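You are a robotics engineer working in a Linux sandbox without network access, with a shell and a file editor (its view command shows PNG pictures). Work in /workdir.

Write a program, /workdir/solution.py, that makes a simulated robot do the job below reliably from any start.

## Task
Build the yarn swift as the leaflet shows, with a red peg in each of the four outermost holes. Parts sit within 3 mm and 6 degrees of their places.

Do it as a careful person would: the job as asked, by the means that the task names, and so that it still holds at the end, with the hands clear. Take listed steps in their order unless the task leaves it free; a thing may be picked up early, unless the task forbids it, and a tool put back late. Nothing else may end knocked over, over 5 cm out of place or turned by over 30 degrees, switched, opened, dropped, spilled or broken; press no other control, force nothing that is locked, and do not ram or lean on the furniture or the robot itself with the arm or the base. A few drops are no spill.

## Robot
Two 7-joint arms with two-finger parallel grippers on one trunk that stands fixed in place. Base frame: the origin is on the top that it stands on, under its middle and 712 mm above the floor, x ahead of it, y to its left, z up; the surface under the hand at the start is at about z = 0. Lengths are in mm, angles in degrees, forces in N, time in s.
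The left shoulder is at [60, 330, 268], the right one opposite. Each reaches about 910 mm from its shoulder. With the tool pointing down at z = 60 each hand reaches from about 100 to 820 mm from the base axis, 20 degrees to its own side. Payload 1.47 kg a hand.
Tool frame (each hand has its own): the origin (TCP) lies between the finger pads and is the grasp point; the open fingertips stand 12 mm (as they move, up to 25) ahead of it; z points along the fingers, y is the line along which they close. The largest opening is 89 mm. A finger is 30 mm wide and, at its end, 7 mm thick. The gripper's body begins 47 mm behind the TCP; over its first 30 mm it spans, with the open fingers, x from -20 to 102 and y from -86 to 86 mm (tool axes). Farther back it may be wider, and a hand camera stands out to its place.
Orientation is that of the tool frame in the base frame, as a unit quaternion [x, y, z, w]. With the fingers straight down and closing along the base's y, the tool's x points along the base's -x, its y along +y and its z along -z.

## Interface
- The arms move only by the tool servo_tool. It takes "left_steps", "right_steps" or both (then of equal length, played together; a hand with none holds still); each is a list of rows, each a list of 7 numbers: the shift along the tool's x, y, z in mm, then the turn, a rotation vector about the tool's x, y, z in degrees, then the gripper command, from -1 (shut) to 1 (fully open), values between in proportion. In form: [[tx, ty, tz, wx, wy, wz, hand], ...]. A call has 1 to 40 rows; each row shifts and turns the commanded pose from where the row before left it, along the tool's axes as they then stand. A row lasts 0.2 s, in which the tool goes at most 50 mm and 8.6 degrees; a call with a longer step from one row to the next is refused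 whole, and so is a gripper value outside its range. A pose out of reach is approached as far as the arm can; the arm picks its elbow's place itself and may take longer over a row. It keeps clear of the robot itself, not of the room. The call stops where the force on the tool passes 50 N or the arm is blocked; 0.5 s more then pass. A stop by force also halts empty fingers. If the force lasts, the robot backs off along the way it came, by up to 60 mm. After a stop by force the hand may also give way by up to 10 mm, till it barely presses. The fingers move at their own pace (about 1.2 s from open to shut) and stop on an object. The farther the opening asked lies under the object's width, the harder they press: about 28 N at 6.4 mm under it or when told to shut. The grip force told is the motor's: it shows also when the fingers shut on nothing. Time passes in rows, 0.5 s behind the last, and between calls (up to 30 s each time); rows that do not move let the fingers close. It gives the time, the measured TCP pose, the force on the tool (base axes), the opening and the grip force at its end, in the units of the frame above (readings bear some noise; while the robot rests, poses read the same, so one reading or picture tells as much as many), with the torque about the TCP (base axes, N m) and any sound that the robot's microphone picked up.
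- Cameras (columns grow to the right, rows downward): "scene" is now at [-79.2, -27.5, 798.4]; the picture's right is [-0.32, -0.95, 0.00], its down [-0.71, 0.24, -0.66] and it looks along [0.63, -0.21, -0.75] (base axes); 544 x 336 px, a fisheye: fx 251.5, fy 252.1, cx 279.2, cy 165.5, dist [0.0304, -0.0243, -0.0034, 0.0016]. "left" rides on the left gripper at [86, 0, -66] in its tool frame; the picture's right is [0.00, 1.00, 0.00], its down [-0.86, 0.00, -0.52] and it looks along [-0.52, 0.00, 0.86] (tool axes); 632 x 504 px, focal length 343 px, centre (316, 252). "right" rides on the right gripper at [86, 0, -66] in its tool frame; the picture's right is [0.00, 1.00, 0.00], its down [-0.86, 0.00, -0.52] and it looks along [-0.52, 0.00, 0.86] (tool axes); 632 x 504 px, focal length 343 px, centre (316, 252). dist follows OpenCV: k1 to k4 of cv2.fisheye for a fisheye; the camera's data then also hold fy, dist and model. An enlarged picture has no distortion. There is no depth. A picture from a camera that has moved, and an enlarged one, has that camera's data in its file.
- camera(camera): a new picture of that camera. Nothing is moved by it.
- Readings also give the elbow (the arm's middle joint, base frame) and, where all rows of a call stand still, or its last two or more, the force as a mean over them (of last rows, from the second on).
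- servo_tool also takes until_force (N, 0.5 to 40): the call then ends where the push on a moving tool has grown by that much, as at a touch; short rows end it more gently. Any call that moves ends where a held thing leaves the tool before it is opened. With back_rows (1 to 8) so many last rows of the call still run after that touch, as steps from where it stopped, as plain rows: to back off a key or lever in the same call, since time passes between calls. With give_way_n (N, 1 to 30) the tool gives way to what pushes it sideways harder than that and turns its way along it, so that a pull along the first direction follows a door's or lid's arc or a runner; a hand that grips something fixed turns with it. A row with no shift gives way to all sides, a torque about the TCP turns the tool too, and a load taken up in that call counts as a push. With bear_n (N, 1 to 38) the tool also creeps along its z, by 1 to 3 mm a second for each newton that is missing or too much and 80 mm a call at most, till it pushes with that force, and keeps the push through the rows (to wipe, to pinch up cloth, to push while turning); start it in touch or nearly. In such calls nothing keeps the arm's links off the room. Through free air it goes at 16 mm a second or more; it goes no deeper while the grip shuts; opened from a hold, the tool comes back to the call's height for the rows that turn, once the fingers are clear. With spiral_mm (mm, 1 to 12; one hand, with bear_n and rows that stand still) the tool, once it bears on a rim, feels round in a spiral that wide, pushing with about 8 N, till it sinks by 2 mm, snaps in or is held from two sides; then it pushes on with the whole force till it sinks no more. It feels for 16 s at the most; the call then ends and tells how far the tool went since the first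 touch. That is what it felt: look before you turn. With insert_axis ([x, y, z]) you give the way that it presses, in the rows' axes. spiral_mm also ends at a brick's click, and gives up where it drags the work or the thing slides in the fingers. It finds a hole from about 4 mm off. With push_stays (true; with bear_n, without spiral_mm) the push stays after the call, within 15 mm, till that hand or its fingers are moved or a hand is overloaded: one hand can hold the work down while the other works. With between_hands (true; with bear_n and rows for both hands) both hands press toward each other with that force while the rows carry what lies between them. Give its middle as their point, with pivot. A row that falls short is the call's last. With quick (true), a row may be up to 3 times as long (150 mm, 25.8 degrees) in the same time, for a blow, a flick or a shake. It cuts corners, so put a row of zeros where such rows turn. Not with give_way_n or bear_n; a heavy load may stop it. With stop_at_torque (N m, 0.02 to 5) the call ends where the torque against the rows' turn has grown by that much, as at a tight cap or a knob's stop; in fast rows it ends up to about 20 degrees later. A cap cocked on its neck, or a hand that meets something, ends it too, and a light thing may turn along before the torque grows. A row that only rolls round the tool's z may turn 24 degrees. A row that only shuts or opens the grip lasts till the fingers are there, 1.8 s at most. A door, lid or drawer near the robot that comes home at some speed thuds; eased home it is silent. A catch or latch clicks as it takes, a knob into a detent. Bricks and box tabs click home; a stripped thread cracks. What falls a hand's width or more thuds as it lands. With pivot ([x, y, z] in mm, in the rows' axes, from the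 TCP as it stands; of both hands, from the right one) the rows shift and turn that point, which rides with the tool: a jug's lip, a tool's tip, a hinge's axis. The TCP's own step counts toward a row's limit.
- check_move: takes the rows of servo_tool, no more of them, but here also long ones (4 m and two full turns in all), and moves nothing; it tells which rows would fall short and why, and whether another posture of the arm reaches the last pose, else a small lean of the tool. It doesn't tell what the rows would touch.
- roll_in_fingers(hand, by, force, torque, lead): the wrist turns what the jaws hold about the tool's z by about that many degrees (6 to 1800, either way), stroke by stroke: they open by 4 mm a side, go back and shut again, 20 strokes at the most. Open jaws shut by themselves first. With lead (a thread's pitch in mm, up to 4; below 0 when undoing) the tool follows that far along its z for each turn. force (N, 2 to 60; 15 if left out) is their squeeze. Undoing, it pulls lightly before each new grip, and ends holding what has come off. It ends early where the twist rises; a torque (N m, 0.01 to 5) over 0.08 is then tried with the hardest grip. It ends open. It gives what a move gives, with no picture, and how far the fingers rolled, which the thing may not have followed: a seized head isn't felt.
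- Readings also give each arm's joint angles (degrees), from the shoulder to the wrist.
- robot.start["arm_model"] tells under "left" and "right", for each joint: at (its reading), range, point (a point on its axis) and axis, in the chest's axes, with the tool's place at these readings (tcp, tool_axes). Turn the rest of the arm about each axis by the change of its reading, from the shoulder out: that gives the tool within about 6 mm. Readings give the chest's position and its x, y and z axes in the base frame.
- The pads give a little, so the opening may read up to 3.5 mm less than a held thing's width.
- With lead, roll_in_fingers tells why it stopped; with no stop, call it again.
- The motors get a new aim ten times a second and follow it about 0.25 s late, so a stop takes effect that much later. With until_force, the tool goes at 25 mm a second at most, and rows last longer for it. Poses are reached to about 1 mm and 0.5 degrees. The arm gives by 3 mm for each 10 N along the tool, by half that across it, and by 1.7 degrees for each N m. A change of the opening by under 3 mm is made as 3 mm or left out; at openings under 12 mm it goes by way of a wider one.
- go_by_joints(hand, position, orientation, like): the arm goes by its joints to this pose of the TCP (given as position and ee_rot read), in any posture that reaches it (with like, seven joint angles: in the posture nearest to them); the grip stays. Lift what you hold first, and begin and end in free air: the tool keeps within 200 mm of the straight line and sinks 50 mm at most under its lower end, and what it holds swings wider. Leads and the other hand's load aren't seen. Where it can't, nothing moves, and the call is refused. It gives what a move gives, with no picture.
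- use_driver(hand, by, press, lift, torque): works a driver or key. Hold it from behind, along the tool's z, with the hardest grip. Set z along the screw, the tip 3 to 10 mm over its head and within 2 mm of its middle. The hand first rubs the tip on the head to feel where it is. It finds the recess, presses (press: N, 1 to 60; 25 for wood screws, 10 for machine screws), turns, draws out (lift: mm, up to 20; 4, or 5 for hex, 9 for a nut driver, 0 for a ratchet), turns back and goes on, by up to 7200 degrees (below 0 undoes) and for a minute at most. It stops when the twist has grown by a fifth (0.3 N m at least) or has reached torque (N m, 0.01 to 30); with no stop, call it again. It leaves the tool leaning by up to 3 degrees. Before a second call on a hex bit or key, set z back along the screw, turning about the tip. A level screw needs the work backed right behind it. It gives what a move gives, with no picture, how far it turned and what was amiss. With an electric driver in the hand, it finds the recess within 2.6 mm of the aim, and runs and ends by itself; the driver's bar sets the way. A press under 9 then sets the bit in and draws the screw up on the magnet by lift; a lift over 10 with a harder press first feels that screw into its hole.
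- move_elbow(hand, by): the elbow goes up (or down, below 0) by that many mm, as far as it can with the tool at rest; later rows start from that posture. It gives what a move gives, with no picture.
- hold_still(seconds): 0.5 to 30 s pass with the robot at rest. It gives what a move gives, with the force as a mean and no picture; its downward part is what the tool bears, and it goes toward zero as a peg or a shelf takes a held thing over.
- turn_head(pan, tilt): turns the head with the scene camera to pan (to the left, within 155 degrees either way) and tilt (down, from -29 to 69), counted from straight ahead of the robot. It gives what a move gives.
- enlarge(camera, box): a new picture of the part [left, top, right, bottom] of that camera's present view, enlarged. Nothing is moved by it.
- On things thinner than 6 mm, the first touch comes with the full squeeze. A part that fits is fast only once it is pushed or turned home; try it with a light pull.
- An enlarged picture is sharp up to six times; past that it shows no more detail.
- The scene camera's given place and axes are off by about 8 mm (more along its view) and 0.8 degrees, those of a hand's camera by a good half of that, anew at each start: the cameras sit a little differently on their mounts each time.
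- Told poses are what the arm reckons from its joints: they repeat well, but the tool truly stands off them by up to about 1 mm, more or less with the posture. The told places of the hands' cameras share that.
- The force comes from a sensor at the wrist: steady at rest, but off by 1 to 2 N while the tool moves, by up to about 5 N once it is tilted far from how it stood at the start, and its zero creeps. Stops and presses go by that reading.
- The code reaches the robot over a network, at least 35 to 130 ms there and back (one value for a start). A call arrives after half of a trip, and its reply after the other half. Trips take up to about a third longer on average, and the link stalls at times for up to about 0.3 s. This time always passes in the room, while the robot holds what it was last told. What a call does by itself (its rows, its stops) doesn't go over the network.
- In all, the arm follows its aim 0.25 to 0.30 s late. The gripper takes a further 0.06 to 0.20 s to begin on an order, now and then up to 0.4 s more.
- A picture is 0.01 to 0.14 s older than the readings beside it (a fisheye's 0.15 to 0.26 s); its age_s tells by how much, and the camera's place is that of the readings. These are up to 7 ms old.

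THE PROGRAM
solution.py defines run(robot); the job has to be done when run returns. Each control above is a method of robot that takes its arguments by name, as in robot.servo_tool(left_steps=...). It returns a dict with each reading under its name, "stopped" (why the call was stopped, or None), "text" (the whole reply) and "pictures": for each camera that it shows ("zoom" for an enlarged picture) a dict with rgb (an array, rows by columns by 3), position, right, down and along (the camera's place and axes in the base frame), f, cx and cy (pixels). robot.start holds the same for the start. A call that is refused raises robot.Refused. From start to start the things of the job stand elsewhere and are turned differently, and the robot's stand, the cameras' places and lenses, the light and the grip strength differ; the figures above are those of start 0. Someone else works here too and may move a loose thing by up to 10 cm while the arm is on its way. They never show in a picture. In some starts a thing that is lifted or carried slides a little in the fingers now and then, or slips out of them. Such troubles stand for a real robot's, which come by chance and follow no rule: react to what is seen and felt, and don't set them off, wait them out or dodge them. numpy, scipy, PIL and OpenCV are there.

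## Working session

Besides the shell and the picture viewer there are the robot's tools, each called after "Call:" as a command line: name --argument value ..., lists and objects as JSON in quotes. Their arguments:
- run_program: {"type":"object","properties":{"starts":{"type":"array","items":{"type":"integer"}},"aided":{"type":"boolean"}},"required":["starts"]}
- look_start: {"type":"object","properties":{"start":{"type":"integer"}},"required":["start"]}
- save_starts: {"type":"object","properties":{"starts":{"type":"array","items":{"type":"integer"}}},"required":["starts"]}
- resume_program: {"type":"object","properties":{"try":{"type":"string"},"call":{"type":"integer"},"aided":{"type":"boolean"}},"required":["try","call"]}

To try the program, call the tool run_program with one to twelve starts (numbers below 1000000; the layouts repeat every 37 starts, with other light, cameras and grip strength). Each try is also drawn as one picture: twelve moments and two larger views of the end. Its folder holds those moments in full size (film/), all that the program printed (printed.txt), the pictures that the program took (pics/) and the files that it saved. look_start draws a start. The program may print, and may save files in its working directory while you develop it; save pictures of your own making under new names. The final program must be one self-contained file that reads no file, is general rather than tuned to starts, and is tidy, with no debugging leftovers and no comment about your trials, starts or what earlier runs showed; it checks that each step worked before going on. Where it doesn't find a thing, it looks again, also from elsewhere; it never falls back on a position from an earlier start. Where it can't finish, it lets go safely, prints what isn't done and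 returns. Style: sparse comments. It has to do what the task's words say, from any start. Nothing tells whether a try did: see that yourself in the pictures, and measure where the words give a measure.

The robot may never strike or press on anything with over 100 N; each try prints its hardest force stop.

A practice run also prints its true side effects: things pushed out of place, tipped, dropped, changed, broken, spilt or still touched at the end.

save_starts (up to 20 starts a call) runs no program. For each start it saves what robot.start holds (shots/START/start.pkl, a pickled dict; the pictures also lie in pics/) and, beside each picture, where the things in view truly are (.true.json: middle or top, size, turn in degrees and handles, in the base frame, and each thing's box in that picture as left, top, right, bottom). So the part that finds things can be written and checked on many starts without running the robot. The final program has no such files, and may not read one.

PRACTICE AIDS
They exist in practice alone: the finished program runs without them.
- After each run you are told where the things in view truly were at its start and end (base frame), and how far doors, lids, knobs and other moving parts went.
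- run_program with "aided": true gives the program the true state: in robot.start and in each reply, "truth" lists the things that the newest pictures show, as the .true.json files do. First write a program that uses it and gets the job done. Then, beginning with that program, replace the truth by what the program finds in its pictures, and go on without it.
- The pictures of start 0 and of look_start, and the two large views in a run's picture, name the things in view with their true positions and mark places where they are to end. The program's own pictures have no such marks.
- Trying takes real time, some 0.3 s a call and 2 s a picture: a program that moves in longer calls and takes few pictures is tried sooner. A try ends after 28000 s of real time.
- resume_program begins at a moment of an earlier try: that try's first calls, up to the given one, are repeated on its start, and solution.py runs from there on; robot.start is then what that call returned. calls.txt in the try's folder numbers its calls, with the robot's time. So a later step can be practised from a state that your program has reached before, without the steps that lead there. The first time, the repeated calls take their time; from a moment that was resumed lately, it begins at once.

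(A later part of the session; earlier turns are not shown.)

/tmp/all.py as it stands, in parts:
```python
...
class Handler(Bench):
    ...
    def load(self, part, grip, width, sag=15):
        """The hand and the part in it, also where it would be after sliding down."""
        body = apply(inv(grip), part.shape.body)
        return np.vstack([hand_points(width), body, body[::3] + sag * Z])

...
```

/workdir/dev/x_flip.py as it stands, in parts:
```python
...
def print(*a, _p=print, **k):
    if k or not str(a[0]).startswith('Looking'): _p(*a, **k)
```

Call:
run_program --starts '[89,90,91,92,93,94,95,96,97,98,99,100]'

```text
start 89: the program ran to its end; ended at 567 s after 437 calls; force stops 0; side effects: none; picture: runs/049_start89/film.png
truly, at the start (base frame, mm): swift cross foot middle [352.0, 47.0, 18.0], turned 76.0 degrees; swift collar middle [367.0, -150.0, 17.0], turned -52.0 degrees; plain swift arm middle [152.0, -13.0, 15.0], turned -102.0 degrees; teal swift arm middle [150.0, -445.0, 15.0], turned -90.0 degrees; swift peg middle [255.0, -480.0, 53.0], turned -90.0 degrees; swift peg middle [255.0, -565.0, 53.0], turned -90.0 degrees; swift peg middle [345.0, -565.0, 53.0], turned -90.0 degrees; jute pouch middle [635.0, 7.0, 310.0], turned -90.0 degrees; twine roll middle [624.0, -233.0, 322.0], turned -90.0 degrees; twine roll middle [624.0, -233.0, 246.0], turned -90.0 degrees; yarn swift leaflet middle [510.0, -250.0, 133.0], turned -90.0 degrees; big clear tub middle [624.0, -297.0, 296.0], turned -90.0 degrees; twine roll middle [624.0, -297.0, 322.0], turned -90.0 degrees; twine roll middle [624.0, -297.0, 246.0], turned -90.0 degrees; swift bottom foot middle [285.0, -250.0, 18.0], turned -90.0 degrees; big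 tub lid middle [624.0, -297.0, 394.0], turned -90.0 degrees
truly, at the end (base frame, mm): swift cross foot middle [285.0, -250.0, 18.0], turned 0.0 degrees; swift spindle middle [285.0, -250.0, 54.0], turned -135.0 degrees; swift collar middle [285.0, -250.0, 41.0], turned -52.0 degrees; plain swift arm middle [286.0, -250.0, 61.0], turned 135.0 degrees; teal swift arm middle [286.0, -250.0, 61.0], turned 45.0 degrees; swift peg middle [402.0, -134.0, 101.0], turned -29.0 degrees; swift peg middle [169.0, -134.0, 101.0], turned 15.0 degrees; swift peg middle [169.0, -367.0, 101.0], turned -76.0 degrees; swift peg middle [403.0, -367.0, 101.0], turned -60.0 degrees; felt pen middle [612.0, 20.0, 302.0], turned -99.0 degrees; felt pen middle [612.0, 5.0, 302.0], turned 50.0 degrees; felt pen middle [612.0, -24.0, 298.0], turned 56.0 degrees; jute pouch middle [635.0, 7.0, 310.0], turned -90.0 degrees; paper towel roll middle [590.0, 533.0, 302.0], turned 90.0 degrees; sealed crayon case middle [625.0, 237.0, 422.0], turned -90.0 degrees; twine roll middle [624.0, -233.0, 322.0], turned -90.0 degrees
truly, parts that move: left socket flap turns from 0 (shut) to 95 (open) degrees: -0 at the start, -0 to -0 on the way, -0 at the end
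Looking again: the collar isn't where it was seen
The yarn swift is built.

start 90: the program ran to its end; ended at 463 s after 343 calls; force stops 0; side effects: none; picture: runs/049_start90/film.png
truly, at the start (base frame, mm): swift cross foot middle [363.0, -15.0, 18.0], turned -91.0 degrees; swift collar middle [305.0, -134.0, 17.0], turned 74.0 degrees; plain swift arm middle [163.0, -112.0, 15.0], turned -89.0 degrees; teal swift arm middle [114.0, -642.0, 14.0], turned 99.0 degrees; swift peg middle [255.0, -580.0, 53.0], turned -90.0 degrees; swift peg middle [255.0, -665.0, 53.0], turned -90.0 degrees; swift peg middle [345.0, -580.0, 53.0], turned -90.0 degrees; swift peg middle [345.0, -665.0, 53.0], turned -90.0 degrees; jute pouch middle [635.0, -93.0, 310.0], turned -90.0 degrees; sealed crayon case middle [625.0, 136.0, 422.0], turned -90.0 degrees; twine roll middle [623.0, -333.0, 322.0], turned -90.0 degrees; twine roll middle [623.0, -333.0, 246.0], turned -90.0 degrees; yarn swift leaflet middle [510.0, -350.0, 133.0], turned -90.0 degrees; twine roll middle [623.0, -397.0, 322.0], turned -90.0 degrees; big clear tub middle [623.0, -397.0, 296.0], turned -90.0 degrees; big tub lid middle [623.0, -397.0, 394.0], turned -90.0 degrees
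truly, at the end (base frame, mm): swift cross foot middle [285.0, -350.0, 18.0], turned 180.0 degrees; swift spindle middle [285.0, -349.0, 54.0], turned -150.0 degrees; swift collar middle [285.0, -350.0, 41.0], turned 32.0 degrees; plain swift arm middle [285.0, -350.0, 61.0], turned 135.0 degrees; teal swift arm middle [285.0, -350.0, 61.0], turned -135.0 degrees; swift peg middle [401.0, -233.0, 101.0], turned -15.0 degrees; swift peg middle [401.0, -466.0, 101.0], turned -43.0 degrees; swift peg middle [168.0, -467.0, 101.0], turned -106.0 degrees; swift peg middle [168.0, -233.0, 101.0], turned 1.0 degrees; coloured pencil middle [610.0, -701.0, 308.0], turned -133.0 degrees; coloured pencil middle [617.0, -671.0, 307.0], turned 117.0 degrees; coloured pencil middle [616.0, -728.0, 307.0], turned -155.0 degrees; paper towel roll middle [590.0, 433.0, 302.0], turned 90.0 degrees; coloured pencil middle [623.0, -714.0, 305.0], turned 143.0 degrees; jute pouch middle [635.0, -692.0, 310.0], turned -90.0 degrees; coloured pencil middle [654.0, -683.0, 310.0], turned -10.0 degrees
truly, parts that move: left socket flap turns from 0 (shut) to 95 (open) degrees: -0 at the start, -0 to -0 on the way, -0 at the end
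The yarn swift is built.

start 91: the program ran to its end; ended at 621 s after 477 calls; force stops 0; side effects: none; picture: runs/049_start91/film.png
truly, at the start (base frame, mm): swift cross foot middle [365.0, 10.0, 18.0], turned -90.0 degrees; swift spindle middle [255.0, 50.0, 50.0], turned -90.0 degrees; swift collar middle [300.0, 22.0, 17.0], turned 100.0 degrees; plain swift arm middle [130.0, -16.0, 15.0], turned 103.0 degrees; teal swift arm middle [150.0, -445.0, 15.0], turned -90.0 degrees; swift peg middle [255.0, -480.0, 53.0], turned -90.0 degrees; swift peg middle [255.0, -565.0, 53.0], turned -90.0 degrees; swift peg middle [345.0, -480.0, 53.0], turned -90.0 degrees; swift peg middle [345.0, -565.0, 53.0], turned -90.0 degrees; felt pen middle [613.0, 36.0, 298.0], turned -100.0 degrees; felt pen middle [623.0, 43.0, 298.0], turned 55.0 degrees; jute pouch middle [635.0, 7.0, 310.0], turned -90.0 degrees; twine roll middle [624.0, -233.0, 322.0], turned -90.0 degrees; twine roll middle [624.0, -233.0, 246.0], turned -90.0 degrees; big clear tub middle [624.0, -297.0, 296.0], turned -90.0 degrees; twine roll middle [624.0, -297.0, 322.0], turned -90.0 degrees
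truly, at the end (base frame, mm): swift cross foot middle [285.0, -250.0, 18.0], turned 180.0 degrees; swift spindle middle [285.0, -250.0, 54.0], turned -136.0 degrees; swift collar middle [285.0, -251.0, 41.0], turned 70.0 degrees; plain swift arm middle [285.0, -250.0, 61.0], turned -45.0 degrees; teal swift arm middle [285.0, -250.0, 61.0], turned 45.0 degrees; swift peg middle [403.0, -133.0, 99.0], turned -15.0 degrees; swift peg middle [169.0, -132.0, 101.0], turned 30.0 degrees; swift peg middle [401.0, -367.0, 101.0], turned -63.0 degrees; felt pen middle [612.0, -24.0, 298.0], turned 56.0 degrees; paper towel roll middle [590.0, 533.0, 302.0], turned 90.0 degrees; jute pouch middle [635.0, 7.0, 310.0], turned -90.0 degrees; sealed crayon case middle [625.0, 237.0, 422.0], turned -90.0 degrees; twine roll middle [624.0, -233.0, 246.0], turned -90.0 degrees; left socket flap middle [578.0, 500.0, 4.0], turned to -0.0 degrees (shut 0.0, open 95.0); yarn swift leaflet middle [510.0, -250.0, 133.0], turned -90.0 degrees
truly, parts that move: left socket flap turns from 0 (shut) to 95 (open) degrees: -0 at the start, -0 to -0 on the way, -0 at the end
Looking again: the collar isn't where it was seen
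Looking again: stopped in row 5 (right hand): the held thing left the tool; the commanded pose is now the measured one
The yarn swift is built.

start 92: the program ran to its end; ended at 477 s after 351 calls; force stops 0; side effects: none; picture: runs/049_start92/film.png
truly, at the start (base frame, mm): swift cross foot middle [384.0, -6.0, 18.0], turned -176.0 degrees; swift spindle middle [255.0, 0.0, 50.0], turned -90.0 degrees; swift collar middle [293.0, -135.0, 17.0], turned -178.0 degrees; plain swift arm middle [166.0, -62.0, 15.0], turned 88.0 degrees; teal swift arm middle [204.0, -573.0, 15.0], turned 90.0 degrees; swift peg middle [255.0, -530.0, 53.0], turned -90.0 degrees; swift peg middle [255.0, -615.0, 53.0], turned -90.0 degrees; swift peg middle [345.0, -530.0, 53.0], turned -90.0 degrees; swift peg middle [345.0, -615.0, 53.0], turned -90.0 degrees; jute pouch middle [635.0, -43.0, 310.0], turned -90.0 degrees; sealed crayon case middle [625.0, 186.0, 422.0], turned -90.0 degrees; twine roll middle [623.0, -283.0, 322.0], turned -90.0 degrees; twine roll middle [623.0, -283.0, 246.0], turned -90.0 degrees; twine roll middle [623.0, -347.0, 322.0], turned -90.0 degrees; big tub lid middle [623.0, -347.0, 394.0], turned -90.0 degrees; big clear tub middle [623.0, -347.0, 296.0], turned -90.0 degrees
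truly, at the end (base frame, mm): swift cross foot middle [285.0, -300.0, 18.0], turned -180.0 degrees; swift spindle middle [285.0, -300.0, 54.0], turned -134.0 degrees; swift collar middle [286.0, -299.0, 41.0], turned 154.0 degrees; plain swift arm middle [285.0, -300.0, 61.0], turned -45.0 degrees; teal swift arm middle [285.0, -300.0, 61.0], turned -135.0 degrees; swift peg middle [402.0, -184.0, 103.0], turned -15.0 degrees; swift peg middle [402.0, -417.0, 101.0], turned -44.0 degrees; swift peg middle [168.0, -417.0, 99.0], turned -88.0 degrees; swift peg middle [169.0, -183.0, 101.0], turned 15.0 degrees; coloured pencil middle [610.0, -651.0, 308.0], turned -133.0 degrees; coloured pencil middle [610.0, -671.0, 308.0], turned -146.0 degrees; coloured pencil middle [617.0, -621.0, 307.0], turned 117.0 degrees; coloured pencil middle [616.0, -678.0, 307.0], turned -155.0 degrees; paper towel roll middle [590.0, 483.0, 302.0], turned 90.0 degrees; jute pouch middle [635.0, -642.0, 310.0], turned -90.0 degrees; coloured pencil middle [654.0, -633.0, 310.0], turned -10.0 degrees
truly, parts that move: left socket flap turns from 0 (shut) to 95 (open) degrees: -0 at the start, -0 to -0 on the way, -0 at the end
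The yarn swift is built.

start 93: the program ran to its end; ended at 522 s after 366 calls; force stops 0; side effects: none; picture: runs/049_start93/film.png
truly, at the start (base frame, mm): swift cross foot middle [308.0, 40.0, 17.0], turned -18.0 degrees; swift collar middle [218.0, -171.0, 17.0], turned -52.0 degrees; plain swift arm middle [150.0, -155.0, 15.0], turned -90.0 degrees; teal swift arm middle [159.0, -614.0, 15.0], turned -103.0 degrees; swift peg middle [255.0, -580.0, 53.0], turned -90.0 degrees; swift peg middle [255.0, -665.0, 53.0], turned -90.0 degrees; swift peg middle [345.0, -580.0, 53.0], turned -90.0 degrees; swift peg middle [345.0, -665.0, 53.0], turned -90.0 degrees; felt pen middle [612.0, -124.0, 298.0], turned 56.0 degrees; felt pen middle [629.0, -113.0, 295.0], turned -165.0 degrees; jute pouch middle [635.0, -93.0, 310.0], turned -90.0 degrees; sealed crayon case middle [625.0, 136.0, 422.0], turned -90.0 degrees; twine roll middle [623.0, -333.0, 322.0], turned -90.0 degrees; twine roll middle [623.0, -333.0, 246.0], turned -90.0 degrees; twine roll middle [623.0, -397.0, 322.0], turned -90.0 degrees; big tub lid middle [623.0, -397.0, 394.0], turned -90.0 degrees
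truly, at the end (base frame, mm): swift cross foot middle [285.0, -350.0, 18.0], turned 0.0 degrees; swift spindle middle [285.0, -350.0, 54.0], turned -147.0 degrees; swift collar middle [285.0, -350.0, 41.0], turned -108.0 degrees; plain swift arm middle [286.0, -350.0, 61.0], turned 135.0 degrees; teal swift arm middle [286.0, -349.0, 61.0], turned 45.0 degrees; swift peg middle [403.0, -234.0, 99.0], turned -15.0 degrees; swift peg middle [402.0, -467.0, 101.0], turned -44.0 degrees; swift peg middle [169.0, -465.0, 103.0], turned -95.0 degrees; swift peg middle [169.0, -233.0, 101.0], turned -1.0 degrees; coloured pencil middle [610.0, -701.0, 308.0], turned -133.0 degrees; coloured pencil middle [610.0, -721.0, 308.0], turned -146.0 degrees; coloured pencil middle [617.0, -671.0, 307.0], turned 117.0 degrees; coloured pencil middle [616.0, -728.0, 307.0], turned -155.0 degrees; paper towel roll middle [590.0, 433.0, 302.0], turned 90.0 degrees; jute pouch middle [635.0, -692.0, 310.0], turned -90.0 degrees; coloured pencil middle [654.0, -683.0, 310.0], turned -10.0 degrees
truly, parts that move: left socket flap turns from 0 (shut) to 95 (open) degrees: -0 at the start, -0 to -0 on the way, -0 at the end
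The yarn swift is built.

start 94: the program ran to its end; ended at 599 s after 422 calls; force stops 0; side effects: none; picture: runs/049_start94/film.png
truly, at the start (base frame, mm): swift cross foot middle [347.0, -87.0, 18.0], turned 91.0 degrees; swift spindle middle [255.0, 0.0, 50.0], turned -90.0 degrees; swift collar middle [349.0, -284.0, 17.0], turned 47.0 degrees; plain swift arm middle [150.0, -105.0, 15.0], turned -90.0 degrees; teal swift arm middle [171.0, -554.0, 15.0], turned -77.0 degrees; swift peg middle [255.0, -530.0, 53.0], turned -90.0 degrees; swift peg middle [255.0, -615.0, 53.0], turned -90.0 degrees; swift peg middle [345.0, -530.0, 53.0], turned -90.0 degrees; swift peg middle [345.0, -615.0, 53.0], turned -90.0 degrees; twine roll middle [623.0, -283.0, 246.0], turned -90.0 degrees; yarn swift leaflet middle [510.0, -300.0, 133.0], turned -90.0 degrees; twine roll middle [623.0, -283.0, 322.0], turned -90.0 degrees; twine roll middle [623.0, -347.0, 246.0], turned -90.0 degrees; big clear tub middle [623.0, -347.0, 296.0], turned -90.0 degrees; twine roll middle [623.0, -347.0, 322.0], turned -90.0 degrees; sealed crayon case middle [625.0, 186.0, 422.0], turned -90.0 degrees
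truly, at the end (base frame, mm): swift cross foot middle [285.0, -300.0, 18.0], turned 0.0 degrees; swift spindle middle [285.0, -300.0, 54.0], turned -136.0 degrees; swift collar middle [285.0, -300.0, 41.0], turned 56.0 degrees; plain swift arm middle [286.0, -300.0, 61.0], turned 135.0 degrees; teal swift arm middle [286.0, -299.0, 61.0], turned 45.0 degrees; swift peg middle [402.0, -183.0, 101.0], turned -15.0 degrees; swift peg middle [402.0, -416.0, 101.0], turned -45.0 degrees; swift peg middle [170.0, -416.0, 101.0], turned -89.0 degrees; swift peg middle [169.0, -183.0, 101.0], turned 16.0 degrees; coloured pencil middle [610.0, -651.0, 308.0], turned -133.0 degrees; coloured pencil middle [610.0, -671.0, 308.0], turned -146.0 degrees; coloured pencil middle [617.0, -621.0, 307.0], turned 117.0 degrees; coloured pencil middle [616.0, -678.0, 307.0], turned -155.0 degrees; paper towel roll middle [590.0, 483.0, 302.0], turned 90.0 degrees; jute pouch middle [635.0, -642.0, 310.0], turned -90.0 degrees; coloured pencil middle [654.0, -633.0, 310.0], turned -10.0 degrees
truly, parts that move: left socket flap turns from 0 (shut) to 95 (open) degrees: -0 at the start, -0 to -0 on the way, -0 at the end
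Looking again: there is no way for the teal arm
The yarn swift is built.

start 95: the program ran to its end; ended at 638 s after 443 calls; force stops 0; side effects: none; picture: runs/049_start95/film.png
truly, at the start (base frame, mm): swift cross foot middle [418.0, 156.0, 17.0], turned -156.0 degrees; swift spindle middle [255.0, 150.0, 50.0], turned -90.0 degrees; swift collar middle [269.0, 87.0, 17.0], turned -105.0 degrees; plain swift arm middle [158.0, -55.0, 15.0], turned -100.0 degrees; teal swift arm middle [163.0, -511.0, 15.0], turned 91.0 degrees; swift peg middle [255.0, -380.0, 53.0], turned -90.0 degrees; swift peg middle [255.0, -465.0, 53.0], turned -90.0 degrees; swift peg middle [345.0, -380.0, 53.0], turned -90.0 degrees; swift peg middle [345.0, -465.0, 53.0], turned -90.0 degrees; twine roll middle [624.0, -133.0, 246.0], turned -90.0 degrees; yarn swift leaflet middle [510.0, -150.0, 133.0], turned -90.0 degrees; twine roll middle [624.0, -133.0, 322.0], turned -90.0 degrees; twine roll middle [624.0, -197.0, 246.0], turned -90.0 degrees; big clear tub middle [624.0, -197.0, 296.0], turned -90.0 degrees; jute pouch middle [635.0, 107.0, 310.0], turned -90.0 degrees; twine roll middle [624.0, -197.0, 322.0], turned -90.0 degrees
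truly, at the end (base frame, mm): swift cross foot middle [285.0, -150.0, 18.0], turned -180.0 degrees; swift spindle middle [285.0, -151.0, 54.0], turned -124.0 degrees; swift collar middle [285.0, -151.0, 41.0], turned -130.0 degrees; plain swift arm middle [285.0, -151.0, 61.0], turned 135.0 degrees; teal swift arm middle [286.0, -151.0, 61.0], turned -135.0 degrees; swift peg middle [401.0, -34.0, 101.0], turned -52.0 degrees; swift peg middle [169.0, -34.0, 101.0], turned 16.0 degrees; swift peg middle [169.0, -268.0, 101.0], turned -45.0 degrees; swift peg middle [401.0, -267.0, 101.0], turned -61.0 degrees; coloured pencil middle [610.0, -463.0, 308.0], turned -167.0 degrees; coloured pencil middle [610.0, -501.0, 308.0], turned -133.0 degrees; coloured pencil middle [610.0, -520.0, 308.0], turned -146.0 degrees; coloured pencil middle [617.0, -470.0, 307.0], turned 117.0 degrees; coloured pencil middle [616.0, -528.0, 307.0], turned -155.0 degrees; jute pouch middle [635.0, -492.0, 310.0], turned -90.0 degrees; coloured pencil middle [652.0, -503.0, 310.0], turned 95.0 degrees
The yarn swift is built.

start 96: the program ran to its end; ended at 478 s after 345 calls; force stops 0; side effects: none; picture: runs/049_start96/film.png
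truly, at the start (base frame, mm): swift cross foot middle [353.0, 107.0, 18.0], turned -178.0 degrees; swift collar middle [186.0, -147.0, 17.0], turned -118.0 degrees; plain swift arm middle [77.0, -63.0, 12.0], turned -102.0 degrees; teal swift arm middle [162.0, -492.0, 15.0], turned -91.0 degrees; swift peg middle [255.0, -480.0, 53.0], turned -90.0 degrees; swift peg middle [255.0, -565.0, 53.0], turned -90.0 degrees; swift peg middle [345.0, -480.0, 53.0], turned -90.0 degrees; swift peg middle [345.0, -565.0, 53.0], turned -90.0 degrees; jute pouch middle [635.0, 7.0, 310.0], turned -90.0 degrees; twine roll middle [623.0, -233.0, 246.0], turned -90.0 degrees; yarn swift leaflet middle [510.0, -250.0, 133.0], turned -90.0 degrees; twine roll middle [623.0, -233.0, 322.0], turned -90.0 degrees; twine roll middle [623.0, -297.0, 246.0], turned -90.0 degrees; big clear tub middle [623.0, -297.0, 296.0], turned -90.0 degrees; twine roll middle [623.0, -297.0, 322.0], turned -90.0 degrees; big tub lid middle [623.0, -297.0, 394.0], turned -90.0 degrees
truly, at the end (base frame, mm): swift cross foot middle [285.0, -250.0, 18.0], turned -180.0 degrees; swift spindle middle [285.0, -250.0, 54.0], turned -136.0 degrees; swift collar middle [284.0, -250.0, 41.0], turned -150.0 degrees; plain swift arm middle [285.0, -249.0, 61.0], turned 135.0 degrees; teal swift arm middle [285.0, -249.0, 61.0], turned 45.0 degrees; swift peg middle [402.0, -132.0, 100.0], turned -28.0 degrees; swift peg middle [168.0, -132.0, 101.0], turned 15.0 degrees; swift peg middle [168.0, -365.0, 102.0], turned -76.0 degrees; swift peg middle [401.0, -366.0, 101.0], turned -61.0 degrees; felt pen middle [612.0, -24.0, 298.0], turned 56.0 degrees; jute pouch middle [635.0, 7.0, 310.0], turned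 -90.0 degrees; paper towel roll middle [590.0, 533.0, 302.0], turned 90.0 degrees; sealed crayon case middle [625.0, 236.0, 422.0], turned -90.0 degrees; twine roll middle [623.0, -233.0, 246.0], turned -90.0 degrees; left socket flap middle [579.0, 500.0, 4.0], turned to -0.0 degrees (shut 0.0, open 95.0); yarn swift leaflet middle [510.0, -250.0, 133.0], turned -90.0 degrees
truly, parts that move: left socket flap turns from 0 (shut) to 95 (open) degrees: -0 at the start, -0 to -0 on the way, -0 at the end
The yarn swift is built.

start 97: the program ran to its end; ended at 1027 s after 776 calls; force stops 0; side effects: none; picture: runs/049_start97/film.png
truly, at the start (base frame, mm): swift cross foot middle [369.0, -6.0, 18.0], turned 114.0 degrees; swift spindle middle [255.0, -50.0, 50.0], turned -90.0 degrees; swift collar middle [293.0, -170.0, 17.0], turned -19.0 degrees; plain swift arm middle [150.0, -155.0, 15.0], turned -90.0 degrees; teal swift arm middle [141.0, -616.0, 15.0], turned -96.0 degrees; swift peg middle [255.0, -580.0, 53.0], turned -90.0 degrees; swift peg middle [255.0, -665.0, 53.0], turned -90.0 degrees; swift peg middle [345.0, -580.0, 53.0], turned -90.0 degrees; swift peg middle [345.0, -665.0, 53.0], turned -90.0 degrees; jute pouch middle [635.0, -93.0, 310.0], turned -90.0 degrees; twine roll middle [623.0, -333.0, 246.0], turned -90.0 degrees; twine roll middle [623.0, -333.0, 322.0], turned -90.0 degrees; sealed crayon case middle [625.0, 136.0, 422.0], turned -90.0 degrees; yarn swift leaflet middle [510.0, -350.0, 133.0], turned -90.0 degrees; big clear tub middle [623.0, -397.0, 296.0], turned -90.0 degrees; twine roll middle [623.0, -397.0, 246.0], turned -90.0 degrees
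truly, at the end (base frame, mm): swift cross foot middle [286.0, -350.0, 18.0], turned -1.0 degrees; swift spindle middle [285.0, -350.0, 54.0], turned -149.0 degrees; swift collar middle [285.0, -349.0, 41.0], turned -68.0 degrees; plain swift arm middle [284.0, -350.0, 61.0], turned 134.0 degrees; teal swift arm middle [284.0, -350.0, 61.0], turned 44.0 degrees; swift peg middle [422.0, -218.0, 40.0], turned 26.0 degrees; swift peg middle [402.0, -235.0, 103.0], turned -35.0 degrees; swift peg middle [398.0, -469.0, 101.0], turned -61.0 degrees; yarn swift leaflet middle [510.0, -350.0, 133.0], turned -90.0 degrees; paper towel roll middle [590.0, 433.0, 302.0], turned 90.0 degrees; swift bottom foot middle [286.0, -350.0, 18.0], turned -90.0 degrees; swift project board middle [265.0, -350.0, 14.0], turned -90.0 degrees; felt pen middle [612.0, -124.0, 298.0], turned 56.0 degrees; felt pen middle [612.0, -95.0, 302.0], turned 50.0 degrees; felt pen middle [612.0, -80.0, 302.0], turned -99.0 degrees; twine roll middle [623.0, -333.0, 322.0], turned -90.0 degrees
truly, parts that move: left socket flap turns from 0 (shut) to 95 (open) degrees: -0 at the start, -0 to -0 on the way, -0 at the end
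Looking again: the peg isn't where it was put
Not done: peg.

start 98: the program ran to its end; ended at 478 s after 354 calls; force stops 0; side effects: none; picture: runs/049_start98/film.png
truly, at the start (base frame, mm): swift cross foot middle [400.0, -14.0, 18.0], turned 136.0 degrees; swift spindle middle [255.0, -50.0, 50.0], turned -90.0 degrees; swift collar middle [369.0, -288.0, 17.0], turned 112.0 degrees; plain swift arm middle [148.0, -103.0, 15.0], turned 91.0 degrees; teal swift arm middle [150.0, -545.0, 15.0], turned -90.0 degrees; swift peg middle [255.0, -580.0, 53.0], turned -90.0 degrees; swift peg middle [255.0, -665.0, 53.0], turned -90.0 degrees; swift peg middle [345.0, -580.0, 53.0], turned -90.0 degrees; swift peg middle [345.0, -665.0, 53.0], turned -90.0 degrees; felt pen middle [612.0, -124.0, 298.0], turned 56.0 degrees; jute pouch middle [635.0, -93.0, 310.0], turned -90.0 degrees; twine roll middle [623.0, -333.0, 246.0], turned -90.0 degrees; yarn swift leaflet middle [510.0, -350.0, 133.0], turned -90.0 degrees; twine roll middle [623.0, -333.0, 322.0], turned -90.0 degrees; sealed crayon case middle [625.0, 136.0, 422.0], turned -90.0 degrees; twine roll middle [623.0, -397.0, 246.0], turned -90.0 degrees
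truly, at the end (base frame, mm): swift cross foot middle [285.0, -350.0, 18.0], turned -180.0 degrees; swift spindle middle [285.0, -350.0, 54.0], turned -149.0 degrees; swift collar middle [285.0, -351.0, 41.0], turned 106.0 degrees; plain swift arm middle [286.0, -350.0, 61.0], turned -45.0 degrees; teal swift arm middle [286.0, -350.0, 61.0], turned 45.0 degrees; swift peg middle [402.0, -232.0, 99.0], turned -14.0 degrees; swift peg middle [403.0, -466.0, 101.0], turned -58.0 degrees; swift peg middle [170.0, -467.0, 102.0], turned -105.0 degrees; swift peg middle [168.0, -234.0, 101.0], turned 2.0 degrees; coloured pencil middle [610.0, -701.0, 308.0], turned -133.0 degrees; coloured pencil middle [617.0, -671.0, 307.0], turned 117.0 degrees; coloured pencil middle [616.0, -728.0, 307.0], turned -155.0 degrees; paper towel roll middle [590.0, 433.0, 302.0], turned 90.0 degrees; jute pouch middle [635.0, -692.0, 310.0], turned -90.0 degrees; coloured pencil middle [654.0, -683.0, 310.0], turned -10.0 degrees; felt pen middle [611.0, -882.0, 305.0], turned -52.0 degrees
truly, parts that move: left socket flap turns from 0 (shut) to 95 (open) degrees: -0 at the start, -0 to -0 on the way, -0 at the end
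The yarn swift is built.

start 99: the program ran to its end; ended at 538 s after 385 calls; force stops 0; side effects: none; picture: runs/049_start99/film.png
truly, at the start (base frame, mm): swift cross foot middle [367.0, -15.0, 18.0], turned -132.0 degrees; swift spindle middle [255.0, -50.0, 50.0], turned -90.0 degrees; swift collar middle [214.0, -315.0, 17.0], turned 43.0 degrees; plain swift arm middle [150.0, -155.0, 15.0], turned -90.0 degrees; teal swift arm middle [150.0, -545.0, 15.0], turned -90.0 degrees; swift peg middle [255.0, -580.0, 53.0], turned -90.0 degrees; swift peg middle [255.0, -665.0, 53.0], turned -90.0 degrees; swift peg middle [345.0, -580.0, 53.0], turned -90.0 degrees; swift peg middle [345.0, -665.0, 53.0], turned -90.0 degrees; felt pen middle [612.0, -80.0, 302.0], turned -99.0 degrees; felt pen middle [612.0, -95.0, 302.0], turned 50.0 degrees; felt pen middle [612.0, -124.0, 298.0], turned 56.0 degrees; felt pen middle [625.0, -99.0, 298.0], turned -103.0 degrees; felt pen middle [629.0, -113.0, 295.0], turned -165.0 degrees; jute pouch middle [635.0, -93.0, 310.0], turned -90.0 degrees; sealed crayon case middle [625.0, 137.0, 422.0], turned -90.0 degrees
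truly, at the end (base frame, mm): swift cross foot middle [284.0, -349.0, 18.0], turned -180.0 degrees; swift spindle middle [285.0, -349.0, 54.0], turned -150.0 degrees; swift collar middle [285.0, -349.0, 41.0], turned 31.0 degrees; plain swift arm middle [285.0, -349.0, 61.0], turned 135.0 degrees; teal swift arm middle [285.0, -349.0, 61.0], turned 45.0 degrees; swift peg middle [401.0, -232.0, 101.0], turned -15.0 degrees; swift peg middle [402.0, -466.0, 101.0], turned -45.0 degrees; swift peg middle [169.0, -467.0, 101.0], turned -105.0 degrees; swift peg middle [168.0, -233.0, 101.0], turned 0.0 degrees; coloured pencil middle [610.0, -701.0, 308.0], turned -133.0 degrees; coloured pencil middle [617.0, -670.0, 307.0], turned 117.0 degrees; coloured pencil middle [616.0, -728.0, 307.0], turned -155.0 degrees; paper towel roll middle [590.0, 433.0, 302.0], turned 90.0 degrees; jute pouch middle [635.0, -692.0, 310.0], turned -90.0 degrees; coloured pencil middle [654.0, -683.0, 310.0], turned -10.0 degrees; felt pen middle [612.0, -882.0, 305.0], turned -52.0 degrees
truly, parts that move: left socket flap turns from 0 (shut) to 95 (open) degrees: -0 at the start, -0 to -0 on the way, -0 at the end
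The yarn swift is built.

start 100: the program ran to its end; ended at 526 s after 372 calls; force stops 0; side effects: none; picture: runs/049_start100/film.png
truly, at the start (base frame, mm): swift cross foot middle [301.0, 136.0, 17.0], turned 179.0 degrees; swift collar middle [285.0, 2.0, 17.0], turned 122.0 degrees; plain swift arm middle [150.0, -55.0, 15.0], turned -90.0 degrees; teal swift arm middle [178.0, -528.0, 15.0], turned -80.0 degrees; swift peg middle [255.0, -480.0, 53.0], turned -90.0 degrees; swift peg middle [255.0, -565.0, 53.0], turned -90.0 degrees; swift peg middle [345.0, -565.0, 53.0], turned -90.0 degrees; jute pouch middle [635.0, 7.0, 310.0], turned -90.0 degrees; twine roll middle [624.0, -233.0, 322.0], turned -90.0 degrees; twine roll middle [624.0, -233.0, 246.0], turned -90.0 degrees; yarn swift leaflet middle [510.0, -250.0, 133.0], turned -90.0 degrees; big clear tub middle [624.0, -297.0, 296.0], turned -90.0 degrees; sealed crayon case middle [625.0, 237.0, 422.0], turned -90.0 degrees; twine roll middle [624.0, -297.0, 322.0], turned -90.0 degrees; twine roll middle [624.0, -297.0, 246.0], turned -90.0 degrees; big tub lid middle [624.0, -297.0, 394.0], turned -90.0 degrees
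truly, at the end (base frame, mm): swift cross foot middle [285.0, -250.0, 18.0], turned 180.0 degrees; swift spindle middle [286.0, -250.0, 54.0], turned -124.0 degrees; swift collar middle [286.0, -250.0, 41.0], turned 92.0 degrees; plain swift arm middle [286.0, -250.0, 61.0], turned 135.0 degrees; teal swift arm middle [286.0, -249.0, 61.0], turned 45.0 degrees; swift peg middle [403.0, -133.0, 101.0], turned -28.0 degrees; swift peg middle [170.0, -133.0, 101.0], turned 2.0 degrees; swift peg middle [402.0, -367.0, 101.0], turned -61.0 degrees; felt pen middle [612.0, 5.0, 302.0], turned 50.0 degrees; felt pen middle [612.0, -24.0, 298.0], turned 56.0 degrees; paper towel roll middle [590.0, 533.0, 302.0], turned 90.0 degrees; jute pouch middle [635.0, 7.0, 310.0], turned -90.0 degrees; sealed crayon case middle [625.0, 237.0, 422.0], turned -90.0 degrees; twine roll middle [624.0, -233.0, 322.0], turned -90.0 degrees; twine roll middle [624.0, -233.0, 246.0], turned -90.0 degrees; left socket flap middle [579.0, 500.0, 4.0], turned to -0.0 degrees (shut 0.0, open 95.0)
truly, parts that move: left socket flap turns from 0 (shut) to 95 (open) degrees: -0 at the start, -0 to -0 on the way, -0 at the end
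Looking again: stopped in row 8 (right hand): the held thing left the tool; the commanded pose is now the measured one
The yarn swift is built.
```

```bash
cd /workdir; ls runs/049_start97/ runs/049_start97/pics | head -30; ls runs/049_start97/pics | wc -l; for s in 91 100 97; do ls runs/049_start$s/pics/*_right.png | tail -4; done; cat mont.py; grep -n "" runs/049_start97/calls.txt | sed -n 1,5p
```

```text
runs/049_start97/:
calls.txt
film
film.png
pics
printed.txt
solution.py

runs/049_start97/pics:
000_left.json
000_left.png
000_right.json
000_right.png
000_scene.json
000_scene.png
003_scene.json
003_scene.png
011_right.json
011_right.png
014_right.json
014_right.png
018_right.json
018_right.png
021_right.json
021_right.png
025_right.json
025_right.png
030_right.json
030_right.png
034_right.json
638
runs/049_start91/pics/510_right.png
runs/049_start91/pics/513_right.png
runs/049_start91/pics/516_right.png
runs/049_start91/pics/519_right.png
runs/049_start100/pics/402_right.png
runs/049_start100/pics/405_right.png
runs/049_start100/pics/408_right.png
runs/049_start100/pics/412_right.png
runs/049_start97/pics/816_right.png
runs/049_start97/pics/819_right.png
runs/049_start97/pics/822_right.png
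runs/049_start97/pics/826_right.png
import sys
from PIL import Image, ImageDraw
def mont(files,out,cols=3,rot=0,scale=1.0):
    ims=[Image.open(f).convert('RGB') for f in files]
    if rot: ims=[i.rotate(rot) for i in ims]
    ims=[i.resize((int(i.width*scale),int(i.height*scale)),Image.LANCZOS) for i in ims]
    w=max(i.width for i in ims);h=max(i.height for i in ims)
    M=Image.new('RGB',(w*cols,h*((len(ims)+cols-1)//cols)))
    for k,i in enumerate(ims):
        ImageDraw.Draw(i).text((3,3),'/'.join(files[k].split('/')[-3:]),fill=(255,255,0))
        M.paste(i,((k%cols)*w,(k//cols)*h))
    M.save(out)
if __name__=='__main__':
    mont(sys.argv[5:],sys.argv[1],int(sys.argv[2]),int(sys.argv[3]),float(sys.argv[4]))
1:1 1.7 s turn_head
2:2 2.8 s hold_still
3:3 2.9 s camera
4:4 10.2 s servo_tool
5:5 11.7 s servo_tool
```

View /workdir/runs/049_start97/film.png

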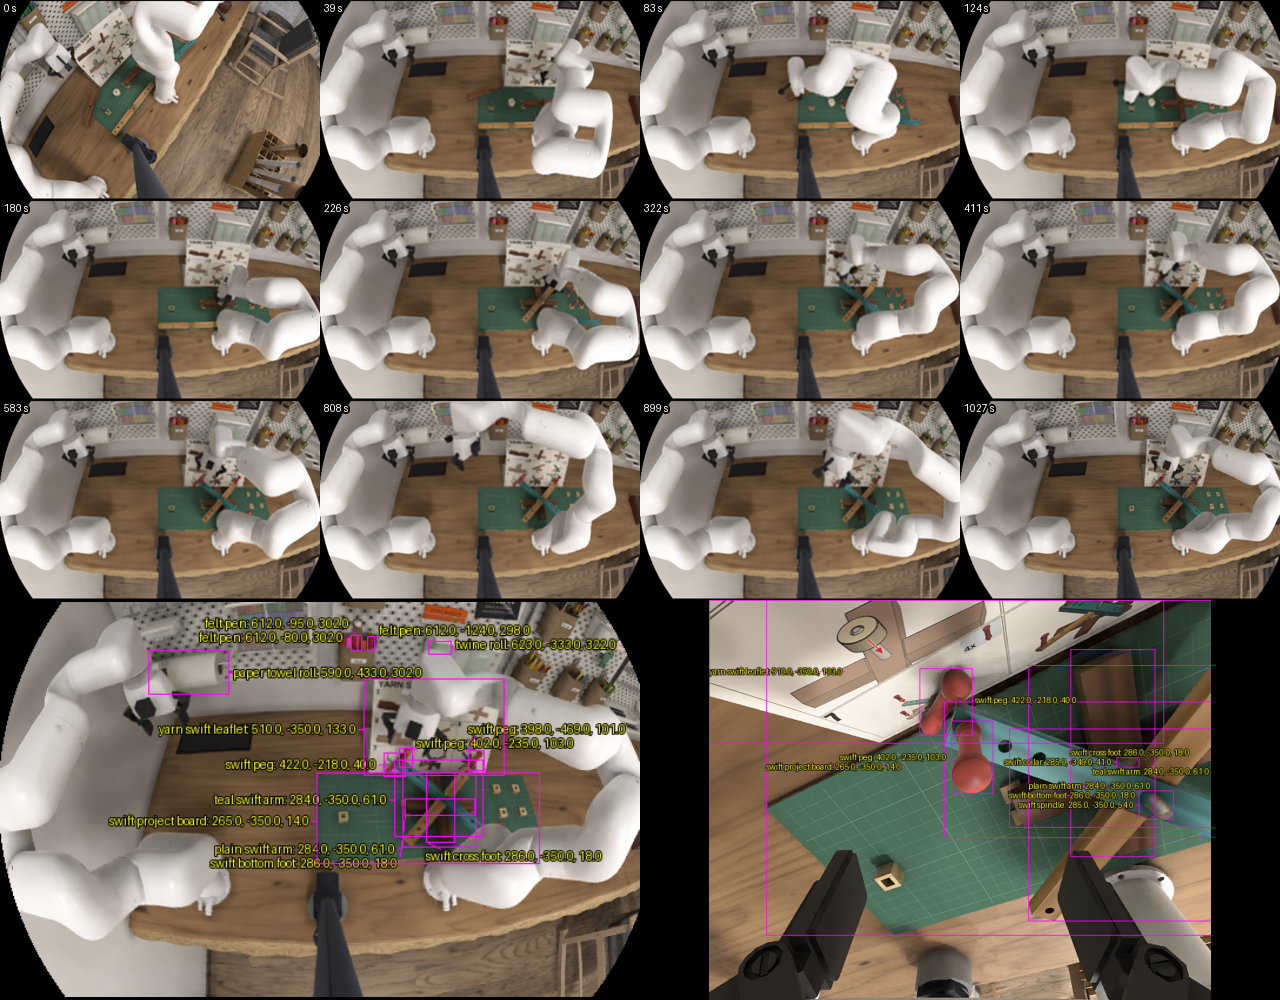

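```bash
cd /workdir && awk '$2>270 && $2<380' runs/049_start97/calls.txt | tr '\n' ';' | sed 's/servo_tool/sv/g; s/ s / /g' ; echo; ls runs/049_start97/pics/*.png | sed 's/.*\///' | awk -F_ '$1>215 && $1<330' | tr '\n' ' '
```

```text
189 270.2 check_move;190 271.1 sv;191 271.2 check_move;192 275.4 sv;193 275.5 camera;194 275.6 enlarge;195 278.6 sv;196 278.7 camera;197 278.8 enlarge;198 281.8 sv;199 283.5 sv;200 285.5 sv;201 285.6 camera;202 285.7 enlarge;203 286.2 check_move;204 292.4 sv;205 292.6 camera;206 292.7 enlarge;207 295.7 sv;208 295.8 camera;209 295.9 enlarge;210 305.0 sv;211 312.2 sv;212 312.3 camera;213 312.4 enlarge;214 314.7 sv;215 315.9 sv;216 317.2 sv;217 317.3 camera;218 317.4 enlarge;219 319.0 sv;220 319.1 camera;221 319.2 enlarge;222 322.0 sv;223 322.1 camera;224 322.2 enlarge;225 324.1 sv;226 324.2 camera;227 324.3 enlarge;228 325.9 sv;229 327.8 sv;230 327.9 camera;231 328.0 enlarge;232 329.9 sv;233 330.9 move_elbow;234 332.5 sv;235 332.6 check_move;236 335.5 sv;237 335.6 camera;238 335.7 check_move;239 338.6 sv;240 338.7 camera;241 338.8 check_move;242 341.4 sv;243 341.6 camera;244 341.7 check_move;245 344.5 sv;246 344.6 camera;247 348.7 check_move;248 353.8 sv;249 353.9 camera;250 354.0 enlarge;251 354.1 check_move;252 358.2 sv;253 358.3 camera;254 358.4 enlarge;255 358.7 check_move;256 362.9 sv;257 363.0 camera;258 363.1 enlarge;259 363.2 check_move;260 367.3 sv;261 367.4 camera;262 367.5 enlarge;263 367.8 check_move;264 371.8 sv;265 371.9 camera;266 372.1 enlarge;267 372.2 check_move;268 376.2 sv;269 376.3 camera;270 376.4 enlarge;271 377.7 check_move;272 379.3 sv;273 379.5 check_move;
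221_right.png 222_zoom.png 224_right.png 225_zoom.png 230_right.png 231_zoom.png 234_right.png 235_zoom.png 237_right.png 238_zoom.png 242_right.png 243_zoom.png 247_right.png 248_zoom.png 250_right.png 251_zoom.png 254_right.png 255_zoom.png 257_right.png 258_zoom.png 261_right.png 262_zoom.png 268_right.png 271_right.png 275_right.png 278_right.png 281_right.png 282_zoom.png 285_right.png 286_zoom.png 290_right.png 291_zoom.png 294_right.png 295_zoom.png 298_right.png 299_zoom.png 302_right.png 303_zoom.png 309_right.png 310_zoom.png 312_right.png 313_zoom.png 317_right.png 318_zoom.png 321_right.png 322_zoom.png 324_right.png 325_zoom.png 329_right.png 
```

```bash
cd /workdir && python mont.py pics/a.png 3 0 0.7 runs/049_start91/pics/{510,513,516}_right.png runs/049_start100/pics/{402,405,408}_right.png
```

```text
(no output)
```

View /workdir/pics/a.png

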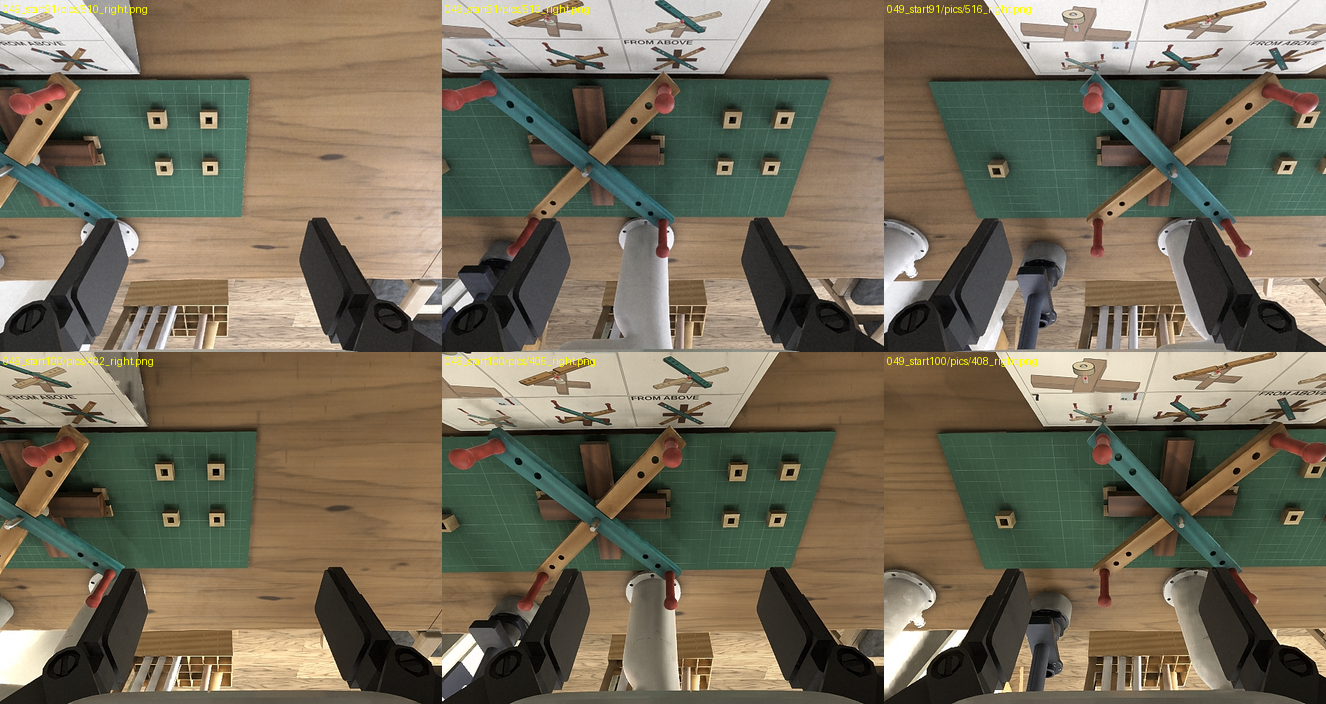

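```bash
cd /workdir && python mont.py pics/a.png 4 0 0.55 runs/049_start97/pics/{238,243,248,251,255,258}_zoom.png runs/049_start97/pics/{257,261}_right.png; for n in 237 242 247 250 254 257 261; do python -c "
import json;d=json.load(open('runs/049_start97/pics/${n}_right.json'));print($n,d['position'])"; done
```

```text
237 [478.2, -192.3, 220.1]
242 [477.9, -192.8, 209.7]
247 [478.3, -192.8, 202.9]
250 [478.1, -192.9, 201.5]
254 [478.4, -192.6, 201.2]
257 [478.5, -192.6, 199.2]
261 [478.1, -192.0, 259.8]
```

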